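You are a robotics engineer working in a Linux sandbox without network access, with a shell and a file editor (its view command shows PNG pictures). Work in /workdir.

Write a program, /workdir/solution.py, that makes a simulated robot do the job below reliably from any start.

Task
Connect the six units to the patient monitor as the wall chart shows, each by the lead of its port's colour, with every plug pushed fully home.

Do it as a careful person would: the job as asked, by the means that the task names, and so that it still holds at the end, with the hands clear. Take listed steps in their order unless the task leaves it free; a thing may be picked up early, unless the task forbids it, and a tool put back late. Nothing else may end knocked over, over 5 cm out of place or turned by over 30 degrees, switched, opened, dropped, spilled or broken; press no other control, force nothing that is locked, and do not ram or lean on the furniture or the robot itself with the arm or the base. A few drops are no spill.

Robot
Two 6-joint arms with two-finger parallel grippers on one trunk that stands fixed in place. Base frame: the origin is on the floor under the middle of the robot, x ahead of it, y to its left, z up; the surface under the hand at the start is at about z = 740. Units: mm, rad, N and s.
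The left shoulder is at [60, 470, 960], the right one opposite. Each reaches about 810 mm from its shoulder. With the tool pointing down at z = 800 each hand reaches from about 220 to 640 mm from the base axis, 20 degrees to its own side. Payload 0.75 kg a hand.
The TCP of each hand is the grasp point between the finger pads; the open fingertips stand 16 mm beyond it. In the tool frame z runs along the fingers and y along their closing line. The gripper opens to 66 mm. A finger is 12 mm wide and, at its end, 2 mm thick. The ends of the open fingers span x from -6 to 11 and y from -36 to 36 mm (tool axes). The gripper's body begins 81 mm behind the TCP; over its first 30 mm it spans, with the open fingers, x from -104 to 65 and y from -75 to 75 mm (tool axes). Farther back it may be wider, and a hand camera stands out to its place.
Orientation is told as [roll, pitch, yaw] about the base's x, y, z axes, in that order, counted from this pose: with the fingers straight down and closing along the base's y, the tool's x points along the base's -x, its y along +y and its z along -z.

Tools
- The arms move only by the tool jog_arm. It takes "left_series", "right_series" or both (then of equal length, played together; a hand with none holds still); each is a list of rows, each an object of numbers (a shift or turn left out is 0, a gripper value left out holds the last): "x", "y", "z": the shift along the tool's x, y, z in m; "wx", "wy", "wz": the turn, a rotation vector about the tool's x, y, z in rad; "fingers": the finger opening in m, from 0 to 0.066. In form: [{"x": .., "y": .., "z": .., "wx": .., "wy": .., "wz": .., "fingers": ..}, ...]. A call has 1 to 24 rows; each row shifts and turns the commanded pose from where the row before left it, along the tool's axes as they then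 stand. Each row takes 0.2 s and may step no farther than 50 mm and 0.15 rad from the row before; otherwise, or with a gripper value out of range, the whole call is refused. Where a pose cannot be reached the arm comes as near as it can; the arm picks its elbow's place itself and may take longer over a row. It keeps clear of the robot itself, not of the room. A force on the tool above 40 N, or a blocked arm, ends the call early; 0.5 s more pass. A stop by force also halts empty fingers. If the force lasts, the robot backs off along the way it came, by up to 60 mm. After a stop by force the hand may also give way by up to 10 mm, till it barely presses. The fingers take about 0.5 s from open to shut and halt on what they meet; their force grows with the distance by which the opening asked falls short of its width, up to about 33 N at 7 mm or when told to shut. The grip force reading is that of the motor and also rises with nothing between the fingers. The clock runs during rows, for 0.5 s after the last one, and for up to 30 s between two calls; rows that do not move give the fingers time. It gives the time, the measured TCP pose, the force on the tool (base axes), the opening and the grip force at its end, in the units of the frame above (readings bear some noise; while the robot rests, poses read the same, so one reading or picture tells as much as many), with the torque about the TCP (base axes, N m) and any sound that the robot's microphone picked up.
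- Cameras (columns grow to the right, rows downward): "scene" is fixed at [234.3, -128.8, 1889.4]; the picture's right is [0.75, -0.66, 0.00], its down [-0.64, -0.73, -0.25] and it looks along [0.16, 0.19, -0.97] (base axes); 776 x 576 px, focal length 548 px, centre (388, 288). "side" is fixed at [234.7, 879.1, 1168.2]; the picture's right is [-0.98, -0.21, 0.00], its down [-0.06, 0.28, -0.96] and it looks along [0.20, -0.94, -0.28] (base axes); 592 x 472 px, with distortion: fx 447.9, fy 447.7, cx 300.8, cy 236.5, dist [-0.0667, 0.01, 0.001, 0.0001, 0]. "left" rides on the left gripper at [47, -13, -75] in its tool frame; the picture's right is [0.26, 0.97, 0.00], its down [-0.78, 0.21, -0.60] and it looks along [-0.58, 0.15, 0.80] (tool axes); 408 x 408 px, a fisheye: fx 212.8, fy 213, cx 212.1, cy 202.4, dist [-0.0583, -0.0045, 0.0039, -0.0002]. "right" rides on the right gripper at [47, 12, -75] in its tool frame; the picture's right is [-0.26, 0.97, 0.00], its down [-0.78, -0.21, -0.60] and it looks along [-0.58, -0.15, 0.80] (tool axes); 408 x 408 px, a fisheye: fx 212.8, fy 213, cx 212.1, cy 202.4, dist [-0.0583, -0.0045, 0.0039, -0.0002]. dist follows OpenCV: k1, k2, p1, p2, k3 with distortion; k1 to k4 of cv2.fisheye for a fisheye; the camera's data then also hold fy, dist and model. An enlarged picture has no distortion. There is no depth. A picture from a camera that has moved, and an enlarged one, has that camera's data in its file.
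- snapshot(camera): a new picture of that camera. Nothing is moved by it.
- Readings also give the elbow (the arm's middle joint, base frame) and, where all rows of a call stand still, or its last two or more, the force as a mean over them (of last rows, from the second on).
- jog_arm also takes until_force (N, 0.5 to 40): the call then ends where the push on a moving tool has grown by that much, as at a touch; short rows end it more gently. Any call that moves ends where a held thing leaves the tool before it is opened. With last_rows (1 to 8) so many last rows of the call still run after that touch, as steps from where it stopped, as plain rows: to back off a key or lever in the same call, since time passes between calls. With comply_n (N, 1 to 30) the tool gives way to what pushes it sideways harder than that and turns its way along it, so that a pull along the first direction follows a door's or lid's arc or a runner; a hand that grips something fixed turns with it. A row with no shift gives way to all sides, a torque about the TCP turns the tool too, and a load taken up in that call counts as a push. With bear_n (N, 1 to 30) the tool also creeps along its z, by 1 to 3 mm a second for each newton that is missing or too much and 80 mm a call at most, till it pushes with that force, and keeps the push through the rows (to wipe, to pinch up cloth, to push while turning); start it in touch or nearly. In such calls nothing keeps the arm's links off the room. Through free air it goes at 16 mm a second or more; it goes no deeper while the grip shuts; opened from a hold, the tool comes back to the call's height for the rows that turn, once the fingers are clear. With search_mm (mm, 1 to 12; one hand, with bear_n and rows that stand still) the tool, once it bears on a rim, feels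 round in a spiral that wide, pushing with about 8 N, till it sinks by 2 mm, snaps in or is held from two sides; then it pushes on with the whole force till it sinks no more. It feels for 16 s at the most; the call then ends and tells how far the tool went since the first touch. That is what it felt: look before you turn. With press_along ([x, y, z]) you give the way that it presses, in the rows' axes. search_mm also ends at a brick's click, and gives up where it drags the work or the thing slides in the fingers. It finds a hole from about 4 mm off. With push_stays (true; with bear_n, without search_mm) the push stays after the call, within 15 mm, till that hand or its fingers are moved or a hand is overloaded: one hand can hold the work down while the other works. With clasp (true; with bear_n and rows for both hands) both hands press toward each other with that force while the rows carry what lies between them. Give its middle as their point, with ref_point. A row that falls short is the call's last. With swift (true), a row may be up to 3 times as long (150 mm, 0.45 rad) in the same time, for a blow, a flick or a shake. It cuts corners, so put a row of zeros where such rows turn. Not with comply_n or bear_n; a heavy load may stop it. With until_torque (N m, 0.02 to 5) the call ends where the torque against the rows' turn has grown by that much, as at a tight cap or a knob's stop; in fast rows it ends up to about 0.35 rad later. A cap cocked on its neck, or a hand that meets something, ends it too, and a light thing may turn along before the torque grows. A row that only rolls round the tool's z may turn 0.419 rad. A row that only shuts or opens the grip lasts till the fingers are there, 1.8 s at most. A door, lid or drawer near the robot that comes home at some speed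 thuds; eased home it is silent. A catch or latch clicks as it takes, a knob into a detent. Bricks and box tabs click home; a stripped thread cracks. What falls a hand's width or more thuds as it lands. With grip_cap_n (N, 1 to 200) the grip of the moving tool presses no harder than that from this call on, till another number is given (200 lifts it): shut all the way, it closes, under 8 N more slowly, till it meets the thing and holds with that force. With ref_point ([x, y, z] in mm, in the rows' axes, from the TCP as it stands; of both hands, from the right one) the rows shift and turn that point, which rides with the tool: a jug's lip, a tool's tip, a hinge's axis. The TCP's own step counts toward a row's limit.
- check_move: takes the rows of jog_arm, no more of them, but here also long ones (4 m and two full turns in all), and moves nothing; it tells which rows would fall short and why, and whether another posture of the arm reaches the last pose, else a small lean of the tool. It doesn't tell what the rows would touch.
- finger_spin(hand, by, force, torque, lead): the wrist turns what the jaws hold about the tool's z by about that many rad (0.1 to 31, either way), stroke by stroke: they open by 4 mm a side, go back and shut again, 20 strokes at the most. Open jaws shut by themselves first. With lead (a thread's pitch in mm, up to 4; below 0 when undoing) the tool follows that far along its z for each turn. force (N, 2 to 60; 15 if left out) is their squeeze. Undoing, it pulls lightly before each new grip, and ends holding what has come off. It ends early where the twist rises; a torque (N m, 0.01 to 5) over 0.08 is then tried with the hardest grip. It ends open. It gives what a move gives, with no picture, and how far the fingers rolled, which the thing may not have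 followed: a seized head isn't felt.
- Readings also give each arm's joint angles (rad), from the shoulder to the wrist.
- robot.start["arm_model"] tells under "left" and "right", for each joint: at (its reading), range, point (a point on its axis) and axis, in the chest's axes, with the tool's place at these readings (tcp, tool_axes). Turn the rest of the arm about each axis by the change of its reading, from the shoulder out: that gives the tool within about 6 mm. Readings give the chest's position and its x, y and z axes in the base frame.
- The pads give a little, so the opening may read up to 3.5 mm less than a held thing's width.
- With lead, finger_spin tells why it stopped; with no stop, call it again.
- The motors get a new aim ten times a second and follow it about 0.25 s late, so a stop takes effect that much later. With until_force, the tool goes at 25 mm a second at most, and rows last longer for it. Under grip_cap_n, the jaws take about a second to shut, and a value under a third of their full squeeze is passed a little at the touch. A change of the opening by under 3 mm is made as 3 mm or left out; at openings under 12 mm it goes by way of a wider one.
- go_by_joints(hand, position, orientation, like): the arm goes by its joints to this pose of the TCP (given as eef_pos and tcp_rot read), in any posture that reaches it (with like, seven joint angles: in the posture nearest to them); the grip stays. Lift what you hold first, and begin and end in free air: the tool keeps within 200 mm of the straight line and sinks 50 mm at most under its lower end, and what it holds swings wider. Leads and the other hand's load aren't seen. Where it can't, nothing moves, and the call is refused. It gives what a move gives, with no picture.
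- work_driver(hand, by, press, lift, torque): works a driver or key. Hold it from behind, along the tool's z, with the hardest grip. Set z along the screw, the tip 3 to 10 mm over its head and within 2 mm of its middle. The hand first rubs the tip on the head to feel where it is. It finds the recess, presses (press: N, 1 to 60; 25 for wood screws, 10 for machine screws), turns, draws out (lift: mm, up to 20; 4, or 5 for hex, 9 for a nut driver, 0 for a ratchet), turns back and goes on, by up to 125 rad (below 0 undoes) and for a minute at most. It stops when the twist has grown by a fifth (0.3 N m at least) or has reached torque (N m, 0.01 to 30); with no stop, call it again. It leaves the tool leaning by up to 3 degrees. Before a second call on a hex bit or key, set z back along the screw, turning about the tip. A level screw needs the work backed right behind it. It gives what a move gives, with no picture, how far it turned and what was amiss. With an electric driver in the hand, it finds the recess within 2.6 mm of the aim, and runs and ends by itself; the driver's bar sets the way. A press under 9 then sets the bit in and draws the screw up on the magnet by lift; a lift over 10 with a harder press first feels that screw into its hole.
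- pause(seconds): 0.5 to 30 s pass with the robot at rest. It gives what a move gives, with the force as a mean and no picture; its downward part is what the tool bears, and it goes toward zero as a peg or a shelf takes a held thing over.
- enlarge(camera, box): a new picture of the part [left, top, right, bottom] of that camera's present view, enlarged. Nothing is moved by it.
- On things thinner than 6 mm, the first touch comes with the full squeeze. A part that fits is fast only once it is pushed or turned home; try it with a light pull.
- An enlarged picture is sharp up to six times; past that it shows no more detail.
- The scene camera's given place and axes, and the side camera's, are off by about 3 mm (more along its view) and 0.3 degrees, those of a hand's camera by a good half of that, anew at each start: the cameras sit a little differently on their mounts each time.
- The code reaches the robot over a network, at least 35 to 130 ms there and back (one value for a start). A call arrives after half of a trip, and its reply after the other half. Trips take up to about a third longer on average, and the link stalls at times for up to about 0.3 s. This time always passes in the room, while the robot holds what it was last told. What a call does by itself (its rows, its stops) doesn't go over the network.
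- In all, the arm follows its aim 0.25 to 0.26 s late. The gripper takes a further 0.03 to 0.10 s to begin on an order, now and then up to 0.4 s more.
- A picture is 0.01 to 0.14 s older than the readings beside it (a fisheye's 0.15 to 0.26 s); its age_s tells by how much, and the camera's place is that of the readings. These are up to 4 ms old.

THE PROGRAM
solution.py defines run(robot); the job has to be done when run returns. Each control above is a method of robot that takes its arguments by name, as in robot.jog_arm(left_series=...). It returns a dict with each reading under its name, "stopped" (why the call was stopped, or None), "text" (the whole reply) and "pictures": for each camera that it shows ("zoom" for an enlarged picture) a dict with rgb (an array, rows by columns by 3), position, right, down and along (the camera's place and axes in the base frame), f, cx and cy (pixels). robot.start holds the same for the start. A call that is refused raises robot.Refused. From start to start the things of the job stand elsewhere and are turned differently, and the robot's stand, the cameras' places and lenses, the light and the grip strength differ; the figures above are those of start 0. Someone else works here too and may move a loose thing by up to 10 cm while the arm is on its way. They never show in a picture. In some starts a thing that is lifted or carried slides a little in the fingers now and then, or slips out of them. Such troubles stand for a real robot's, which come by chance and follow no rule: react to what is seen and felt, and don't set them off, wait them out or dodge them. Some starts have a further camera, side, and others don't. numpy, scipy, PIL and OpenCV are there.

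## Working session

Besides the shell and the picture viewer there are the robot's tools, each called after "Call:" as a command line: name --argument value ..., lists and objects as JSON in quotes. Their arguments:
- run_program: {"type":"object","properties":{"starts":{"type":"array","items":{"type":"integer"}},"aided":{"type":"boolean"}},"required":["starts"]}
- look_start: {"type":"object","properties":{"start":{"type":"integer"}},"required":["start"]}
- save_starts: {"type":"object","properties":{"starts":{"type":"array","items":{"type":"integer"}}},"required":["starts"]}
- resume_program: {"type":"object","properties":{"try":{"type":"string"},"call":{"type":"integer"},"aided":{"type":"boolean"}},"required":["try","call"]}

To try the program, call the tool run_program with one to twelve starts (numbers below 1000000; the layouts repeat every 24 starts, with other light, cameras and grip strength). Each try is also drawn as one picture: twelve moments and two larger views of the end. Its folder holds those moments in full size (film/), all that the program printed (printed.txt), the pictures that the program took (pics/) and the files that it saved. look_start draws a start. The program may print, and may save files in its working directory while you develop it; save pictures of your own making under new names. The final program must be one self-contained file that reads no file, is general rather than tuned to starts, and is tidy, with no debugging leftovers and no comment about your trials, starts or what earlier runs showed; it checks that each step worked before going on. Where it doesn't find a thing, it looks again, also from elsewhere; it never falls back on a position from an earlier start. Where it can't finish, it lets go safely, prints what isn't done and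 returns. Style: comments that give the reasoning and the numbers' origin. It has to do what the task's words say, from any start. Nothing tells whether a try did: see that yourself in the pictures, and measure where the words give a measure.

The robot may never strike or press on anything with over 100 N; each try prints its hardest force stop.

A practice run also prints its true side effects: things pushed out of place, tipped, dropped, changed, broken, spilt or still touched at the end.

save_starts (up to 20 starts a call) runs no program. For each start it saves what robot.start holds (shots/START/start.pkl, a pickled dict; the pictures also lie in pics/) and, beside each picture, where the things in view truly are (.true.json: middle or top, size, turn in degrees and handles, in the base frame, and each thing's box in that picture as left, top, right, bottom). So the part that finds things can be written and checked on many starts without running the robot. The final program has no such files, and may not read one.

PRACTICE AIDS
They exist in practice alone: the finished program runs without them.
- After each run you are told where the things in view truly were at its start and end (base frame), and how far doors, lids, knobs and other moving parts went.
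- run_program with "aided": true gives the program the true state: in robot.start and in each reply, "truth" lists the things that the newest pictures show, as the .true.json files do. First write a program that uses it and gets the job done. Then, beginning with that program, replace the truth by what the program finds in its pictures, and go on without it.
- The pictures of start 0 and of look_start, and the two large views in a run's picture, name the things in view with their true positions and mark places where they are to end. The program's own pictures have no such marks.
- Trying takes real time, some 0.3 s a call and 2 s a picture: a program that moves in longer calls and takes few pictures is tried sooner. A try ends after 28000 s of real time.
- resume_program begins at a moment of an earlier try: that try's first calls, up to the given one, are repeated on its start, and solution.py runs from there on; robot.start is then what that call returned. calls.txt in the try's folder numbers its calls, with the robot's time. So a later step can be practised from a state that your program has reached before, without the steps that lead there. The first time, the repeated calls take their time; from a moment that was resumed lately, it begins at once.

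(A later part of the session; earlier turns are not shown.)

```bash
cd /workdir && cat src/m6_ways.py
```

```text
from m5_scene import *

# ---------------------------------------------------------------- finding plugs, and ways to move them
RELEASE_OPENING = 28.  # clear of the neighbours on the monitor, 36 mm away
STANDOFF = 55.         # from this high over a plug the camera sees it clear of the fingers
LIFT = 18.             # clears other plugs; lifted higher, a short lead would draw its other plug in under the held one
OVER_CABLE = 5.        # fingertips this high pass over a lying cable
GAP = 25.              # between tip and device while the port is sighted
# The middle of a carry: mm away from the devices, mm up, and the share of the turn that is made by then. A late turn
# comes first, as it does not swing the lead over the table's front edge.
DETOURS = (0, 0, .3), (0, 0, .5), (45, 5, .5), (45, 5, .9), (45, 5, .1), (0, 70, .5), (100, 30, .5)
# q: the posture over the plug; spot: where to set it down on the way, if at all; then: the grip that takes it on from
# there, unless it is let go.
Way = collections.namedtuple('Way', 'arm grip q spot then', defaults=(None, None))


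def fingertips(opening):
    return lattice((0, 10), (-opening / 2 - 2, opening / 2 + 2), [15.5])


def underside(plug):
    return plug[2, 3] - np.abs(plug[2, :3]) @ (BODY - 2) - 2


class Grip(collections.namedtuple('Grip', 'tilt flipped across clear')):
    """The hand leans back by tilt degrees, towards the cable or (flipped) the tip, and is rolled against the plug by
    across degrees. The fingertips stay clear mm over the table."""

    @property
    def width(self):
        return 2 * (np.abs(turn([np.radians(self.across), 0, 0])[1]) @ (BODY - 2) + 2)

    def leaning(self, plug):
        return rolled(plug, np.radians(self.across))

    def opening(self, plug):
        """With more than 6 mm to spare on each side, the fingers would gather up cables. A hand that leans aside opens
        less, as its lower finger meets the table, and one that has to stay over a cable slips in closely."""
        return self.width + (7 if self.clear >= OVER_CABLE else 12 if abs(self.leaning(plug)[2, 1]) < .12 else 9)

    def pose(self, plug, table):
        """The middle of the pads on the middle of the body, as far down on it as the table allows."""
        leaning, tips = self.leaning(plug), fingertips(self.opening(plug))
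        R = Rotation.from_euler('yz', [-self.tilt, 180 * self.flipped], degrees=True).as_matrix() @ DOWN
        tool = leaning @ frame(R, [-.8 - (R @ [5, 0, 8])[0], 0, 1 - BODY[2] - (tips @ R.T)[:, 2].min()])
        lowest = min(table, underside(plug)) + self.clear - 4.5 * abs(leaning[2, 1])  # that finger rises as it shuts
        return shifted(tool, max(0, lowest - apply(tool, tips)[:, 2].min()) * leaning[:3, 2] / leaning[2, 2])


def acrosses(colour, plug):
    """How to roll the hand against a plug: square to it if the hand then leans by 30 degrees at most, else over its
    corners."""
    roll = np.degrees(roll_of(plug))
    square = [across for across in ((0, 90, -90) if colour in ROUND else [0]) if abs(roll + across) <= 30]
    if square and abs(roll + square[0]) < 12:
        return square
    return square + [np.clip(roll, -most, most) - roll for most in ([0] if colour in ROUND else (30, 15, 0))
                     if most < abs(roll)]


def plugging_grips(colour, plug, name):
    """The hand stands 104 mm out towards the tall monitor, so it must lean back by 43 degrees there; from 48 degrees
    on its camera would touch the table. The units are low and allow a steeper hand."""
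    return [Grip(tilt, False, across, 1) for across in acrosses(colour, plug)
            for tilt in ([45] if name == 'monitor' else (45, 35, 25))]


def shifting_grips(colour, plug):
    """Any grip will do for laying a plug elsewhere. Those that lean aside reach plugs close to the robot's stand."""
    first = acrosses(colour, plug)[0]
    leans = ([(tilt, across) for across in acrosses(colour, plug) for tilt in (20, 0, 45, -25)]
             + [(tilt, first + side * more) for more in (12, 20, 28) for side in (-1, 1) for tilt in (0, 30)])
    return [Grip(tilt, flipped, across, 1.5) for tilt, across in leans for flipped in (False, True)
            if abs(np.degrees(roll_of(plug)) + across) < 33]


def squared(held, most):
    """A held plug's frame, rolled towards the pads until it is at most so many rad off them."""
    pads = held[1, :3] * np.sign(np.cross(held[1, :3], -held[2, :3])[0])  # the way round that leaves the hand on top
    angle = np.arctan2(pads[2], pads[1])
    return rolled(held, angle - np.clip(angle, -most, most))


def for_port(colour, held):
    return squared(held, 0 if colour in ROUND else np.pi)


def plug_points(colour):
    return np.array([[BODY[0] + TIP[colour], 0, 0], [BODY[0], 9, -7], [BODY[0], -9, -7], [-BODY[0] - RELIEF, 0, -3]])


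class Leads(Bench):
    """What is known of the plugs, and the ways in which they can be moved."""

    def __init__(self, robot):
        super().__init__(robot)
        self.home = set()   # (colour, device) of the plugs that are in
        self.survey = None  # the latest whole picture of the table
        self.loose = {colour: [] for colour in COLOURS}  # each lead's loose plugs, as last seen

    def seats(self, colour=None):
        """Poses of the plugs that are in."""
        return [along(self.port(*key), -BODY[0]) for key in sorted(self.home) if colour in (None, key[0])]

    def obstacles(self, margin):
        return super().obstacles(margin) + [box(T, [-30, -9, -7], BODY, min(margin, 12)) for T in self.seats()]

    def floor(self):
        """The monitor's frame, at the height of a lying plug's middle."""
        return upright([*self.devices['monitor'][:2, 3], self.table + BODY[2]], yaw_of(self.devices['monitor']))

    def behind_seats(self, view, P):
        covered = np.zeros(P.shape[:-1], bool)
        for T in self.seats():
            covered |= crosses_box(apply(inv(T), view.eye), apply(inv(T), P), [0, 0, 0], BODY + 2) < 1
        return covered

    def off_table(self, view, P):
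        """Points that cannot show a loose plug: behind a device or a plug that is in, beyond the devices, past the
        table's ends, or under the robot's stand."""
        x, y, _ = np.moveaxis(apply(inv(self.floor()), P), -1, 0)
        return (self.hidden(view, P) | self.behind_seats(view, P) | (x > 40) | (np.abs(y) > 538)
                | (crosses_box(apply(STAND[0], view.eye), apply(STAND[0], P), [0, 0, 0], STAND[1]) < 1))

    def overlook(self, y):
        self.survey = self.face(apply(self.floor(), [-60, np.clip(y, -450, 450), 0]), [-180, -40, 300], [-120, 40, 360]).view()

    def spot_plugs(self, colour, fits):
        """Adds to fits the plugs that the survey hints at and an enlargement bears out, and takes the best of them
        for the lead's loose plugs. Gives how many of these are still missing or in doubt."""
        def sure():
            return [fit.pose for fit in fits if fit.share > .84]

        def new(T, others, gap):
            return len(others) < wanted and all(norm((T - other)[:2, 3]) > gap for other in others)

        wanted = 2 - len(self.seats(colour))
        middle = apply(self.floor(), [-190, apply(inv(self.floor()), self.survey.eye)[1], 0])
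        for hint in find_shapes(self.survey, PLUG_SHAPE, colour, middle, 300, self.off_table):
            if new(hint, sure(), 25):
                view = self.busy.view(hint[:3, 3], 75)
                for guess in find_shapes(view, PLUG_SHAPE, colour, hint[:3, 3], 105, self.off_table)[:3]:
                    if new(guess, sure(), 15):
                        fit = fit_loose(view, colour, guess, self.off_table)
                        note('  fit', colour, fit.hits, '%.2f' % fit.share, eul(fit.pose).round().astype(int).tolist())  # DEV
                        if fit.share > .7 and fit.hits > 55 and new(fit.pose, sure(), 15):
                            fits.append(fit)
        plugs = []
        for fit in sorted(fits, key=lambda fit: -fit.share):
            plugs += [fit.pose] * new(fit.pose, plugs, 15)
        self.loose[colour] = plugs or self.loose[colour]
        return wanted - len(sure())

    def locate(self, colour):
        """The lead's loose plugs; they are looked for where they were last seen, then all along the table."""
        floor, fits = self.floor(), []
        expected = np.mean([(inv(floor) @ T)[1, 3] for T in self.loose[colour] or [self.devices[colour]]])
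        for count, y in enumerate([expected] + sorted((-420, -250, -80, 80, 250, 420), key=lambda y: abs(y - expected))):
            self.overlook(y)
            if not self.spot_plugs(colour, fits) or count >= 2 and any(fit.share > .84 for fit in fits):
                break
        if not fits:
            raise Trouble(f'no loose {colour} plug was found')
        return self.loose[colour]

    def grasps(self, plug, grips, arms):
        """(way, the plug in the tool frame) wherever the open hand can go down on the plug."""
        plug = raised(plug, max(0, self.table - underside(plug)))
        for grip, arm in itertools.product(grips, arms):
            tool = grip.pose(plug, self.table)
            for q in arm.postures(tool):
                free = self.free(arm, 0, opening=grip.opening(plug))
                path = abs(q[4]) > .15 and free(q[None])[0] and arm.follow(q, [raised(tool, STANDOFF)])
                if path and free(np.array(path)).all():
                    yield Way(arm, grip, path[-1]), inv(tool) @ plug

    def carry_path(self, arm, colour, q, held, goal, onward, leeway=0.):
        """Postures that take a held plug level and low to goal, from where it can go on to onward; or None.

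        No detour takes the plug farther from its other end, if that is in, than the two ends of the way do.
        """
        ends = arm.postures(onward[-1] @ inv(held))
        room = self.free(arm, 0, opening=RELEASE_OPENING, leeway=leeway)
        if not ends or not room(np.array(ends)).any():
            return None
        start, back = forward(arm.hand, q) @ held, -self.floor()[:3, 0]
        angle, points = wrap(yaw_of(goal) - yaw_of(start)), apply(held, plug_points(colour))
        angles = [angle, angle - 2 * np.pi * np.sign(angle)][:1 + int(abs(angle) > 2.6)]
        for angle, (away, up, share) in itertools.product(angles, DETOURS):
            via = upright((start + goal)[:3, 3] / 2 + away * back + [0, 0, up], yaw_of(start) + share * angle)
            if any(norm(via[:3, 3] - T[:3, 3]) > max(180, *norm(np.array([start, goal])[:, :3, 3] - T[:3, 3])) + 10
                   for T in self.seats(colour)) or max(share, 1 - share) * abs(angle) > 3:
                continue
            path = arm.follow(q, [via @ inv(held), goal @ inv(held)])
            rest = path and arm.follow(path[-1], [T @ inv(held) for T in onward])
            if (rest and min(abs(q[4]) for q in rest) > (.12 if leeway else .2) and room(np.array(rest)).all()
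                    and self.free(arm, 15, [q, path[-1]], 2 * BODY[1], points, leeway)(np.array(path)).all()):
                return path

    def approaches(self, arm, held, colour, name):
        """For carry_path: the plug's pose for the look at a port, and its poses from there until it is in. For the
        look it is held so high that the camera sees the plate below it, and a little aside, as its cable is.
        With a round tip, the hand may lean towards its shoulder, and so reach 100 mm farther across."""
        held = for_port(colour, held)
        reach, eye = BODY[0] + TIP[colour], apply(inv(held), arm.mount[:3, 3])
        rise = PLATE[1] / 2 + 5 + BODY[2] + (eye[2] + BODY[2]) * (BODY[0] + reach + GAP) / max(40, -eye[0] - BODY[0])
        for roll in np.radians((0, 15, 30, 45) if colour in ROUND else [0]):
            port = rolled(self.port(colour, name), -arm.side * roll)
            yield (held, along(port, -reach - GAP, -6 * np.sign(eye[1]), min(rise, 95)),
                   [along(port, -reach - GAP), along(port, -BODY[0])])

    def landing(self, held, spot):
        """For carry_path: the poses that set a plug down on a spot, with plug and fingertips just off the table."""
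        carried = squared(held, .4)
        tool = spot @ inv(carried)
        lowest = min(underside(tool @ held), apply(tool, fingertips(RELEASE_OPENING))[:, 2].min())
        spot = raised(spot, self.table + 1.5 - lowest)
        return carried, raised(spot, LIFT), [spot]

    def ways_in(self, colour, plug, name, arms, leans=2):
        """(cost, way) for the ways that take a plug to a port in one go."""
        for way, held in self.grasps(plug, plugging_grips(colour, plug, name), arms):
            for lean, approach in zip(range(leans), self.approaches(way.arm, held, colour, name)):
                path = self.carry_path(way.arm, colour, way.q, *approach)
                if path:
                    # Short ways are best, a square grip, and a well bent wrist at both ends, where it must be exact.
                    yield (np.abs(np.diff([way.q] + path, axis=0)).sum() + 15 * max(0, .45 - abs(way.q[4]))
                           + 25 * max(0, .45 - abs(path[-1][4])) - .05 * way.grip.tilt + 2 * (way.q[4] < 0) + 3 * lean
                           + 5 * acrosses(colour, plug).index(way.grip.across)), way
                    break

    def spots(self, colour, plug, name):
        """Places on the open table for a plug, bare and near ones first; with each, how the plug would spring back.

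        A lead turns its plug by 0.3 degrees for each mm that the plug is moved aside, or back along the U.
        """
        floor, port = self.floor(), self.port(colour, name)[:3, 3]
        x, y, _ = np.clip(apply(inv(floor), plug[:3, 3]), [-230, -450, 0], [-40, 450, 0])
        heading = yaw_of(inv(floor) @ plug)
        spots = [floor @ upright([x + dx, y + dy, 0], heading + yaw)
                 for dx, dy, yaw in lattice(np.r_[-120:121:30], np.r_[-540:541:30], np.radians(np.r_[-180:180:20]))
                 if -231 < x + dx < -39 and abs(y + dy) < 451 and abs(wrap(heading + yaw)) < 2]
        for seat in self.seats(colour):  # the lead is known to span its two ports, and to reach to where it is
            span = max(190, norm(seat[:3, 3] - port), norm((seat - plug)[:3, 3]) + 5)
            spots = [T for T in spots if norm((T - seat)[:3, 3]) < span]
        moves = np.array([(T - plug)[:3, 3] * [1, 1, 0] for T in spots])
        ahead, aside, _ = (moves @ level(plug)[:3, :3]).T
        natural = .005 * (aside + np.minimum(ahead, 0) * np.sign(heading) * (not self.seats(colour)))
        strains = wrap(np.array([yaw_of(T) for T in spots]) - yaw_of(plug) - natural)
        zones = np.array([apply(T, lattice(np.r_[-25:36:3], np.r_[-21:22:3], [-3])) for T in spots])
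        vacated = (np.abs(apply(inv(along(level(plug), -15)), zones)) < [35, 14, 99]).all(-1)
        costs = (2500 * (self.survey.clutter(zones, colour) * ~vacated).mean(1) + .6 * norm(moves) + 70 * np.abs(strains)
                 + .3 * norm(plug[:3, 3] + moves - port))
        for twin in self.loose[colour]:
            beside = (twin - plug)[:3, 3] * [1, 1, 0]
            if norm(beside) > 15:  # neither onto the other plug, nor across its strand
                costs += 10 * np.maximum(0, 42 - norm(moves - beside))
                costs += 2 * np.maximum(0, moves @ unit(beside)) * (norm(beside) < 90)
        return [(spots[i], -unit(moves[i]) * min(norm(moves[i]) / 5, 40), -.3 * strains[i]) for i in np.argsort(costs)]

    def holds(self, plug, grips, arms):
        """(way, the plug in the tool frame, the posture with the plug just lifted) for each arm's best grips."""
        grasps = [grasp for arm in arms for grasp in itertools.islice(self.grasps(plug, grips, [arm]), 8)]
        return [(way, held, nearest(way.arm.hand, raised(forward(way.arm.hand, way.q), LIFT - STANDOFF), way.q))
                for way, held in sorted(grasps, key=lambda grasp: grips.index(grasp[0].grip))]

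    def way_round(self, colour, plug, name, spring, holds=None):
        """A way by a better spot, for a plug that cannot go into its port as it lies or is held; or None.

        Let go, a plug springs back, and swings by up to 25 degrees more: the spot has to allow for spring times that.
        With spring 0, it stays between the fingers while the hand takes up another grip.
        """
        square = inv(Grip(45, False, 0, 1).pose(self.floor(), self.table)) @ self.floor()
        takers = [arm for arm in self.arms if any(arm.postures(onward[-1] @ inv(held)) for held, _, onward
                                                  in itertools.islice(self.approaches(arm, square, colour, name), 2))]
        holds = holds or self.holds(plug, [grip for grip in shifting_grips(colour, plug) if spring or not grip.flipped],
                                    self.arms if spring else takers)
        for spot, back, unwind in self.spots(colour, plug, name) if holds else ():
            rests = [shifted(spot, spring * back) @ upright([0, 0, 0], spring * unwind + side * (.06 + .38 * spring))
                     for side in (-1, 1)]
            arms = [arm for arm in takers if all(any(self.ways_in(colour, T, name, [arm])) for T in rests)]
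            onward = sorted(self.ways_in(colour, spot, name, arms), key=lambda option: option[0])
            for way, held, lifted in holds if onward else ():
                path = self.carry_path(way.arm, colour, lifted, *self.landing(held, spot))
                if path and spring:
                    return way._replace(spot=spot)
                for _, then in onward if path else ():
                    pivot = then.arm is way.arm and way.arm.follow(
                        path[-1], [then.grip.pose(spot, self.table), forward(way.arm.hand, then.q)])
                    if pivot and norm(pivot[-1] - then.q) < .1 and min(abs(q[4]) for q in pivot) > .15:
                        return way._replace(spot=spot, then=then.grip)
        return None

    def way(self, colour, plug, name):
        """The way that disturbs the lead least: straight in, else with a new grip on the way, else with the hand
        leaning far over, else by letting the plug go where a hand can take it better."""
        def way_in(leans):
            return min(self.ways_in(colour, plug, name, self.arms, leans), key=lambda option: option[0], default=[None])[-1]
        return (way_in(2) or self.way_round(colour, plug, name, 0) or way_in(4) or self.way_round(colour, plug, name, 1)
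                or self.way_round(colour, plug, name, .3))

    def strands(self, colour, point):
        """Poses along the stretches of a lead's cable that lie on bare table within some 250 mm of a point."""
        floor, strands = raised(self.floor(), 2.5 - BODY[2]), []
        y = np.clip(apply(inv(floor), point)[1], -330, 330)
        for dy in (0, -170, 170):
            self.overlook(y + dy)
            for middle in apply(floor, lattice((-90, -250), [y + dy], [0])):
                view = self.busy.view(middle, 90)
                strands += [raised(T, BODY[2] - 2.5) for T in find_shapes(view, CABLE_SHAPE, colour, middle, 105, self.off_table)
                            if view.clutter(apply(T, lattice(np.r_[-12:13:3], np.r_[-15:-5:2, 7:16:2], [0]))).mean() < .08]
        self.overlook(y)
        return strands

    def way_by_cable(self, colour, plug, strands):
        """(strand, way) to draw a plug onto the open table by its cable; a cable can pull it, but hardly push it."""
        floor, seats = self.floor(), self.seats(colour)
        moves = lattice(np.r_[-120:241:20], np.r_[-160:161:20], [0]) @ floor[:3, :3].T
        x, y, _ = apply(inv(floor), plug[:3, 3] + moves).T
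        zones = moves[:, None] + apply(level(plug), lattice(np.r_[-36:37:4], np.r_[-36:37:4], [-3]))
        costs = (1500 * self.survey.clutter(zones, colour).mean(1) + .3 * norm(moves) + 9 * np.maximum(0, 60 - norm(moves))
                 + 3 * np.maximum(0, np.abs(x + 135) - 35) + 3 * np.maximum(0, np.abs(y) - 400)
                 + self.rng.uniform(0, 60, len(moves)))
        for strand in sorted(strands, key=lambda T: norm((T - along(plug, -55))[:2, 3]))[:25]:
            holds = self.holds(strand, shifting_grips(colour, strand), self.arms)
            pushes = np.maximum(0, moves @ unit((plug - strand)[:3, 3]))
            for move in moves[np.argsort(costs + 2 * pushes)[:40 * bool(holds)]]:
                spot = shifted(strand, move)
                if all(norm((spot - T)[:3, 3]) < max(120, norm((strand - T)[:3, 3]) + 5) for T in seats):
                    for way, held, lifted in holds:
                        if self.carry_path(way.arm, colour, lifted, *self.landing(held, spot)):
                            return strand, way._replace(spot=spot)
        raise Trouble(f'the {colour} lead cannot be taken by its cable')
```

```bash
cd /workdir && cat src/m4_room.py src/m5_scene.py
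```

```text
from m3_arm import *

# ---------------------------------------------------------------- keeping clear
def box(T, low, high, margin):
    """An obstacle: the box from low to high in the frame T, to be cleared by margin."""
    low, high = np.array(low, float), np.array(high, float)
    return inv(along(T, *(low + high) / 2)), (high - low) / 2, margin


def shell(low, high, spacing=24):
    """Points on the faces of a box."""
    grid = np.array(list(itertools.product(*(np.linspace(a, b, int((b - a) / spacing) + 2) for a, b in zip(low, high)))))
    return grid[(np.isclose(grid, low) | np.isclose(grid, high)).any(1)]


# The hand in the tool frame, from side views of it: sections through a finger (z, the two ends in x, thickness),
# and the finger rail, the motor, the camera, and the housing that stands out on the other side.
FINGER_SECTIONS = np.array([[16, 0, 10, 2], [0, -5, 13, 9], [-18, -12, 17, 17], [-37, -20, 24, 26], [-48, -27, 30, 29],
                            [-76, -20, 20, 29]], float)
HAND_POINTS = np.vstack([shell([-20, -79, -105], [20, 79, -75]), shell([-36, -32, -150], [33, 32, -90]),
                         shell([44, -25, -92], [66, 25, -72]),
                         [[x, y, z] for y in (-25, 0, 25)
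                          for x, z in ((-102, -94), (-113, -116), (-73, -137), (-66, -112), (-84, -103), (-93, -128))]])
ARM_RADIUS = 36.


def hand_points(opening):
    z = np.r_[16:-40:-9, -48, -62]
    near, far, thick = (np.interp(-z, -FINGER_SECTIONS[:, 0], column) for column in FINGER_SECTIONS[:, 1:].T)
    fingers = [np.c_[x, side * (opening / 2 + y), z] for x in (near, far) for y in (0 * thick, thick) for side in (-1, 1)]
    return np.vstack(fingers + [HAND_POINTS])


def clearance(arm, qs, boxes, opening, held=None, share=1):
    """For each posture, how many mm the arm (and a held plug's points) keeps beyond a share of the boxes' margins."""
    joints, _, R, tcp = links(arm.hand, np.atleast_2d(qs))
    local = hand_points(opening) if held is None else np.vstack([hand_points(opening), held])
    hand = local @ R.transpose(0, 2, 1) + tcp[:, None]
    elbow, wrist = joints[:, 2:3], joints[:, 3:4]
    limbs = np.hstack([elbow + np.linspace(0, 1, 8)[:, None] * (wrist - elbow), wrist + 35 * R[:, None, :, 2]])
    points = np.hstack([hand, limbs])
    radii = np.r_[np.zeros(len(local)), np.full(limbs.shape[1], ARM_RADIUS)]
    # The hand must also stay off its own upper arm.
    upper = elbow - SHOULDER[arm.hand]
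    lever = hand - SHOULDER[arm.hand]
    foot = np.clip((lever * upper).sum(-1) / (UPPER @ UPPER), 0, 1)
    least = norm(lever - foot[..., None] * upper).min(1) - 75
    middle = (points.min((0, 1)) + points.max((0, 1))) / 2
    extent = np.ptp(points, axis=(0, 1)) / 2 + ARM_RADIUS
    for into, half, margin in boxes:
        if (np.abs(apply(into, middle)) - np.abs(into[:3, :3]) @ extent - half).max() < margin + 30:
            beyond = np.abs(apply(into, points)) - half
            distance = norm(np.maximum(beyond, 0)) + np.minimum(beyond.max(-1), 0)
            least = np.minimum(least, (distance - radii).min(1) - share * margin)
    return np.minimum(least, 30)


def plan(start, goal, free, rng, tries=150):
    """A joint path from start to goal whose postures all pass free(); None if none is found.

    Two random trees grow towards each other (RRT-connect); the path is then straightened.
    """
    def open_way(a, b):
        qs = np.linspace(a, b, int(norm((b - a) * [3, 3, 3, 1, 1.5, 1]) / .07) + 2)[1:]
        return free(qs[::-4]).all() and free(qs).all()

    if open_way(start, goal):
        return [goal]
    trees = [[start]], [[goal]]
    for i in range(tries):
        grown, other = trees[i % 2], trees[1 - i % 2]
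        # Raising the arm is what mostly helps, so the samples lean that way.
        aim = start + rng.uniform(-.1, 1.1) * (goal - start) + rng.normal([0, -.3, -.05, 0, 0, 0], [.2, .25, .25, .4, .4, .4])
        branch = min(grown, key=lambda path: norm(path[-1] - aim))
        aim = branch[-1] + (aim - branch[-1]) * min(1, rng.uniform(.2, 1.5) / norm(aim - branch[-1]))
        if not open_way(branch[-1], aim):
            continue
        grown.append(branch + [aim])
        for rest in sorted(other, key=lambda path: norm(path[-1] - aim))[:2]:
            if open_way(aim, rest[-1]):
                path = (grown[-1] + rest[::-1])[::-1 if i % 2 else 1]
                route, at = [], 0
                while at < len(path) - 1:
                    at = next(k for k in range(len(path) - 1, at, -1) if k == at + 1 or open_way(path[at], path[k]))
                    route.append(path[at])
                return route
    return None


# ---------------------------------------------------------------- calibration
class Calibration:
    """Finds the joints' zero errors, the cameras' mounts, the table's height and the devices' places together.

    The readings are degrees off, but by constant errors of the joints. Every sighting of an upright device
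    whose port lies at a known height constrains these errors, and a least-squares fit over all sightings
    leaves about 0.5 mm.
    """
    # Doubt before any sighting: waist, shoulder, elbow and the three wrist joints, then the camera's mount.
    ARM_DOUBT = np.array([.03, .012, .012, .08, .05, .08, 2.5, 2.5, 2.5, .004, .004, .004])

    def __init__(self, arms):
        self.arms, self.sightings, self.devices, self.table = arms, [], {}, TABLE
        self.cov = spread(*np.tile(self.ARM_DOUBT, len(arms)), 2.)

    def slopes(self, name, arm, q):
        """How the device's pose as seen from posture q changes with each unknown."""
        T, tool = self.devices[name], forward(arm.hand, q)
        first = 12 * len(self.arms)
        a, d = 12 * self.arms.index(arm), first + 1 + 3 * list(self.devices).index(name)
        J = np.zeros((6, first + 1 + 3 * len(self.devices)))
        J[:, a:a + 6] = -adjoint(inv(T) @ tool) @ jacobian(arm.hand, q)
        J[:, a + 6:a + 12] = -adjoint(inv(T) @ tool @ arm.mount)
        J[2, first] = J[0, d] = J[1, d + 1] = J[5, d + 2] = 1
        return J

    def doubt(self, name, arm, q):
        J = self.slopes(name, arm, q)
        return J @ self.cov @ J.T

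    def add(self, name, fit):
        self.sightings.append((name, fit.view, inv(fit.view.pose) @ fit.pose, *fit.evidence()))
        self.devices.setdefault(name, fit.pose)
        first, count = 12 * len(self.arms), len(self.devices)
        prior = np.r_[np.tile(self.ARM_DOUBT, len(self.arms)), 2., np.tile([300, 300, 1], count)] ** -2.
        for _ in range(4):
            for key, T in self.devices.items():
                self.devices[key] = upright([*T[:2, 3], self.table + PORT_HEIGHT], yaw_of(T))
            known = np.concatenate([np.r_[arm.offsets, offset(arm.given_mount, arm.mount)] for arm in self.arms])
            H, g = np.diag(prior), -prior * np.r_[known, self.table - TABLE, np.zeros(3 * count)]
            for key, view, seen, info, pull in self.sightings:
                view.place()
                J = self.slopes(key, view.arm, view.readings + view.arm.offsets)
                miss = offset(seen, inv(view.pose) @ self.devices[key])
                H, g = H + J.T @ info @ J, g + J.T @ (pull - info @ miss)
            step = np.linalg.solve(H, g)
            for arm, change in zip(self.arms, step[:first].reshape(-1, 12)):
                arm.offsets, arm.mount = arm.offsets + change[:6], nudge(arm.mount, change[6:])
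            self.table += step[first]
            for key, (x, y, yaw) in zip(list(self.devices), step[first + 1:].reshape(-1, 3)):
                self.devices[key] = nudge(self.devices[key], np.array([x, y, step[first], 0, 0, yaw]))
        self.cov = np.linalg.inv(H)
from m4_room import *

# ---------------------------------------------------------------- the bench
STAND = box(np.eye(4), [-400, -610, 0], [182, 610, 834], 8)  # the slab that carries the arms
OPEN = 66.
UNIT_PLACES = np.r_[-120:100:3.], np.r_[-620:-140:3., 140:620:3.]  # where units are looked for, beside the monitor
DEPTH, HALF_WIDTH = 110., 34.  # of a unit
TOP = {'red': 116, 'blue': 92, 'yellow': 116, 'orange': 88, 'green': 66, 'black': 66}  # over the port, with cuff or button
PARK = np.array([0., -.45, 1.75, 0., 1.5, 0.])               # drawn back, clear of the bench and of the other arm


def label(name):
    return name if name == 'monitor' else name + ' unit'


def sight_pose(arm, eye, target, towards, roll):
    """The tool pose that puts the camera at eye and the target in the direction towards (tool axes)."""
    line = unit(target - eye)
    level = unit(np.cross([0, 0, 1], line))
    R = turn(roll * line) @ Rotation.align_vectors([line, level], [unit(towards), [0, 1, 0]], [1e4, 1])[0].as_matrix()
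    return frame(R, eye - R @ arm.mount[:3, 3])


class Bench:
    """What is known of the monitor and the units, and moves that keep clear of them."""

    def __init__(self, robot):
        self.arms = [Arm(robot, hand) for hand in SHOULDER]
        self.calibration = Calibration(self.arms)
        self.devices = self.calibration.devices
        self.rng = np.random.default_rng(1)
        self.colours = []  # of the units, once they have been looked for
        self.busy = None   # the arm that is out over the bench

    @property
    def table(self):
        return self.calibration.table

    def obstacles(self, margin):
        boxes = [STAND, box(np.eye(4), [-100, -900, 0], [1200, 900, self.table - 4], margin)]
        if 'monitor' not in self.devices:
            return boxes + [box(np.eye(4), [440, -900, 0], [1200, 900, 960], margin)]
        monitor = self.devices['monitor']
        boxes += [box(monitor, [0, -121, -40], [112, 121, 172], margin), box(monitor, [130, -900, -40], [400, 900, 900], 0)]
        if self.colours:
            return boxes + [box(self.devices[c], [0, -35, -40], [112, 35, TOP[c]], margin) for c in self.colours]
        return boxes + [box(monitor, [-50, -700, -40], [200, 700, 112], margin)]

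    def hidden(self, view, P):
        """Whether a device stands between the camera and the points."""
        covered = np.zeros(P.shape[:-1], bool)
        for name, T in self.devices.items():
            centre, half = ([57, 0, 65], [55, 120, 105]) if name == 'monitor' else ([57, 0, 10], [55, 34, 50])
            covered |= crosses_box(apply(inv(T), view.eye), apply(inv(T), P), centre, half) < 1
        return covered

    def free(self, arm, margin, ends=(), opening=None, held=None, leeway=0.):
        """A test of postures. The margin shrinks towards the ends of a move, which may lie close to things; a move
        that begins in touch with something may go no deeper."""
        boxes, opening, tcps = self.obstacles(margin), opening or arm.opening, [links(arm.hand, q)[3] for q in ends]
        if ends:
            leeway = max(leeway, 1 - clearance(arm, ends[0], boxes, opening, held, 0)[0])

        def test(qs):
            share = np.min([np.ones(len(qs))] + [norm(links(arm.hand, qs)[3] - tcp) / 150 for tcp in tcps], 0)
            return arm.within(qs, .03) & (clearance(arm, qs, boxes, opening, held, share) > -leeway)
        return test

    def travel(self, arm, q, margin=25, opening=None):
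        self.use(arm)
        for margin in (margin, margin / 3):
            route = plan(arm.q, q, self.free(arm, margin, [arm.q, q], min(arm.opening, opening or OPEN)), self.rng)
            if route:
                return arm.swing(route, rest=3, fingers=opening)
        raise Trouble(f'no free way for the {arm.hand} arm')

    def use(self, arm):
        """One arm at a time is out over the bench."""
        if self.busy not in (None, arm):
            self.travel(self.busy, PARK)
        self.busy = arm

    def arms_for(self, point):
        """The arm on the point's side first; near the middle, the one that is out already."""
        return sorted(self.arms, key=lambda arm: -arm.side * point[1] - 200 * (arm is self.busy))

    def viewpoints(self, arm, target, low, high, count, margin, roll=.3):
        """Postures from which the camera, somewhere in the box low to high, sees the target past the fingers."""
        options = []
        for _ in range(count):
            towards = np.array([5, 0, 16]) - arm.mount[:3, 3] + self.rng.uniform([0, -12, 0], [18, 12, 0])
            T = sight_pose(arm, self.rng.uniform(low, high), target, towards, self.rng.uniform(-roll, roll))
            options += [q for q in arm.postures(T) if abs(q[4]) > .25]
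        options = np.reshape(options, (-1, 6))
        return options[self.free(arm, margin, opening=OPEN)(options)] if len(options) else options

    def calibrate(self, arm, wanted=7):
        """Sights the monitor from the postures that tell most about the arm's errors."""
        count = 0
        for _ in range(2 * wanted):
            if count < 2:
                target = apply(self.devices['monitor'], [0, 0, 50]) if self.devices else np.array([520., 0, 820])
                options = self.viewpoints(arm, target, [170, -120, 960], [260, 120, 1060], 20, 70)
                q = min(options, key=lambda q: norm(q - arm.q) - 3 * np.sign(q[4]))
            else:
                monitor = self.devices['monitor']
                target = apply(monitor, [0, 0, 55])
                options = self.viewpoints(arm, target, target + [-330, -230, 30], target + [-170, 230, 220], 80, 50, 1.)
                precision = np.linalg.inv(spread(.7, .7, .7, .003, .003, .003))
                q = max(options, key=lambda q: np.linalg.slogdet(
                    np.eye(6) + precision @ self.calibration.doubt('monitor', arm, q))[1] - .1 * norm(q - arm.q))
            self.travel(arm, q, 45)
            view = arm.view(target, 170 if count == 0 else 135)
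            guess = find_row(view, self.table + PORT_HEIGHT)
            if guess is None:
                note('no row')  # DEV
                continue
            fit = Fit(view, guess, spread(8, 4, 4, .07, .07, .07), device_model('monitor'))
            note(arm.hand, q, fit.hits, '%.2f' % fit.share, eul(fit.pose))  # DEV
            if fit.share > .7 and fit.hits > 200:
                self.calibration.add('monitor', fit)
                note('     ', np.degrees(arm.offsets), eul(self.devices['monitor']), self.table)  # DEV
                count += 1
                if count == wanted:
                    return
        if count < 4:
            raise Trouble('the monitor was not found')

    def face(self, target, low, high):
        """Turns a camera on a target, by the nearest free posture that has it in a box relative to the target."""
        for count, arm in itertools.product((30, 200), self.arms_for(target)):
            options = self.viewpoints(arm, target, target + low, target + high, count, 30)
            if len(options):
                self.travel(arm, min(options, key=lambda q: norm(q - arm.q) - 3 * np.sign(q[4])), opening=OPEN)
                return arm
        raise Trouble('the cameras find no place to look from')

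    def find_units(self, side):
        """Looks along one side of the monitor, further views following only while a unit is missing."""
        monitor = self.devices['monitor']
        for y, x in ((240, -250), (370, -250), (170, -170), (300, -170), (450, -220), (540, -250), (280, -300)):
            if sum((T[1, 3] - monitor[1, 3]) * side > 100 for T in self.devices.values()) == 3:
                return
            target = apply(monitor, [-15, side * y, 0])
            view = self.face(target, [x - 30, -60, 150], [x + 30, 60, 200]).view(target, 125)
            for colour in COLOURS:
                guess = None if colour in self.devices else find_plate(view, monitor, colour, *UNIT_PLACES)
                if guess is not None:
                    fit = Fit(view, guess, spread(3, 3, 1, .004, .004, .2), device_model(colour))
                    note(colour, fit.hits, eul(inv(monitor) @ fit.pose))  # DEV
                    if fit.share > .7 and fit.hits > 55:
                        self.calibration.add(colour, fit)

    def port(self, colour, name):
        return along(self.devices[name], 0, ROW[colour] if name == 'monitor' else 0)

    def sight(self, view, colour, name, reach, hidden=None):
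        """Whether the view shows a device's plate within reach of where it was; if so, the device is placed anew."""
        found = find_plate(view, self.port(colour, name), colour, np.r_[-reach:reach:3.], np.r_[-reach:reach:1.5])
        for port in [self.port(colour, name)][:name == 'monitor'] + [found][:found is not None]:
            guess = port @ inv(self.port(colour, name)) @ self.devices[name]
            for yaw in (.01, .06, .2) if name == 'monitor' else (.08, .3):
                fit = Fit(view, guess, spread(4, 2.5, 1, .003, .003, yaw), device_model(name), hidden)
                note('port', name, fit.hits, '%.2f' % fit.share, eul(inv(self.devices[name]) @ fit.pose))  # DEV
                if fit.hits > 40 and fit.share > .62:
                    self.devices[name] = level(fit.pose)
                    return True
        return False

    def find_device(self, colour, name, hidden=None, aside=0):
        """Looks for a device where it was, then more widely and from elsewhere."""
        target = self.port(colour, name)[:3, 3]
        for reach, back, side in ((45, 150, aside), (120, 230, 0), (120, 200, 90), (120, 200, -90)):
            view = self.face(target, [-back - 40, side - 35, 150], [-back, side + 35, 200]).view(target, reach + 20)
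            if self.sight(view, colour, name, reach, hidden):
                return view
        raise Trouble(f'the {colour} port of the {label(name)} was not found')

    def slack(self, name):
        """How far a unit stands before the rail. All devices are equally deep, and the monitor stands against it."""
        rear = apply(inv(self.devices['monitor']) @ self.devices[name], lattice([DEPTH], (-HALF_WIDTH, HALF_WIDTH), [0]))
        return DEPTH - rear[:, 0].max()

    def fingertips_before(self, line, opening):
        """Brings a hand's fingertips before a device's face, ready to push along a line."""
        options = []
        for (rank, arm), tilt in itertools.product(enumerate(self.arms_for(line[:3, 3])), np.radians([45, 55, 35])):
            nose = frame((turn([0, -tilt, 0]) @ DOWN).T, [0, 0, 15.5])  # between the fingertips' front corners
            for q in arm.postures(along(line, -30) @ inv(nose)):
                path = arm.follow(q, [along(line, -8) @ inv(nose)])
                if path and self.free(arm, 3, opening=opening)(np.array(path)).all():
                    cost = norm(q - arm.q) + 25 * max(0, .4 - abs(q[4])) + 8 * abs(tilt - np.pi / 4) + 4 * rank
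                    options.append((cost + 20 * (not arm.follow(q, [along(line, 45) @ inv(nose)])), arm, nose, q))
        if not options:
            raise Trouble('a device that stands off the rail cannot be reached')
        _, arm, nose, q = min(options, key=lambda option: option[0])
        self.travel(arm, q, opening=opening)
        push = Push(arm, nose, line)
        push.line_up((16, 9, 2))
        return push

    def back_up_monitor(self):
        """Slides the monitor against the rail: pushed at an outer port it turns away at 14 N, and a plug takes up to
        25. Its ends are pushed by turns; each push brings the other end forward by a third as much."""
        ahead = np.median([yaw_of(T) for T in self.devices.values()])
        side = 1 if yaw_of(self.devices['monitor']) > ahead else -1
        for count in range(7):
            line = along(self.devices['monitor'], 0, 72 * side)
            push, force = self.fingertips_before(line, 18), 11
            while force < 21 and norm(push.arm.force) < 30 and push.tip[0] < 35:
                made = push.step(2, force)
                force += 3 if made < 1.5 else -1.5 * (made > 5)  # at speed it would strike the rail
            made = max(0, push.tip[0])
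            note('backed monitor', push.tip.round(1))  # DEV
            push.withdraw(40)
            if made > 2:  # it turns about a point some 135 mm from the push
                self.devices['monitor'] = along(line @ upright([made, 0, 0], -side * made / 135), 0, -72 * side)
                self.find_device('blue', 'monitor')
            if count and made < 6:
                return
            side = -side

    def back_up(self, colour):
        """Slides a unit straight back until the rail holds it: it gives way to 2 N."""
        push = self.fingertips_before(self.devices[colour], 30)
        while push.tip[0] < 130 and (push.step(8, 3) > 3 or push.step(2.5, 7) > 1.2):
            pass
        self.devices[colour] = along(push.line, max(0, push.tip[0] - 1))
        note('backed', colour, push.tip, 'slack %.0f' % self.slack(colour))  # DEV
        push.withdraw(40)
```

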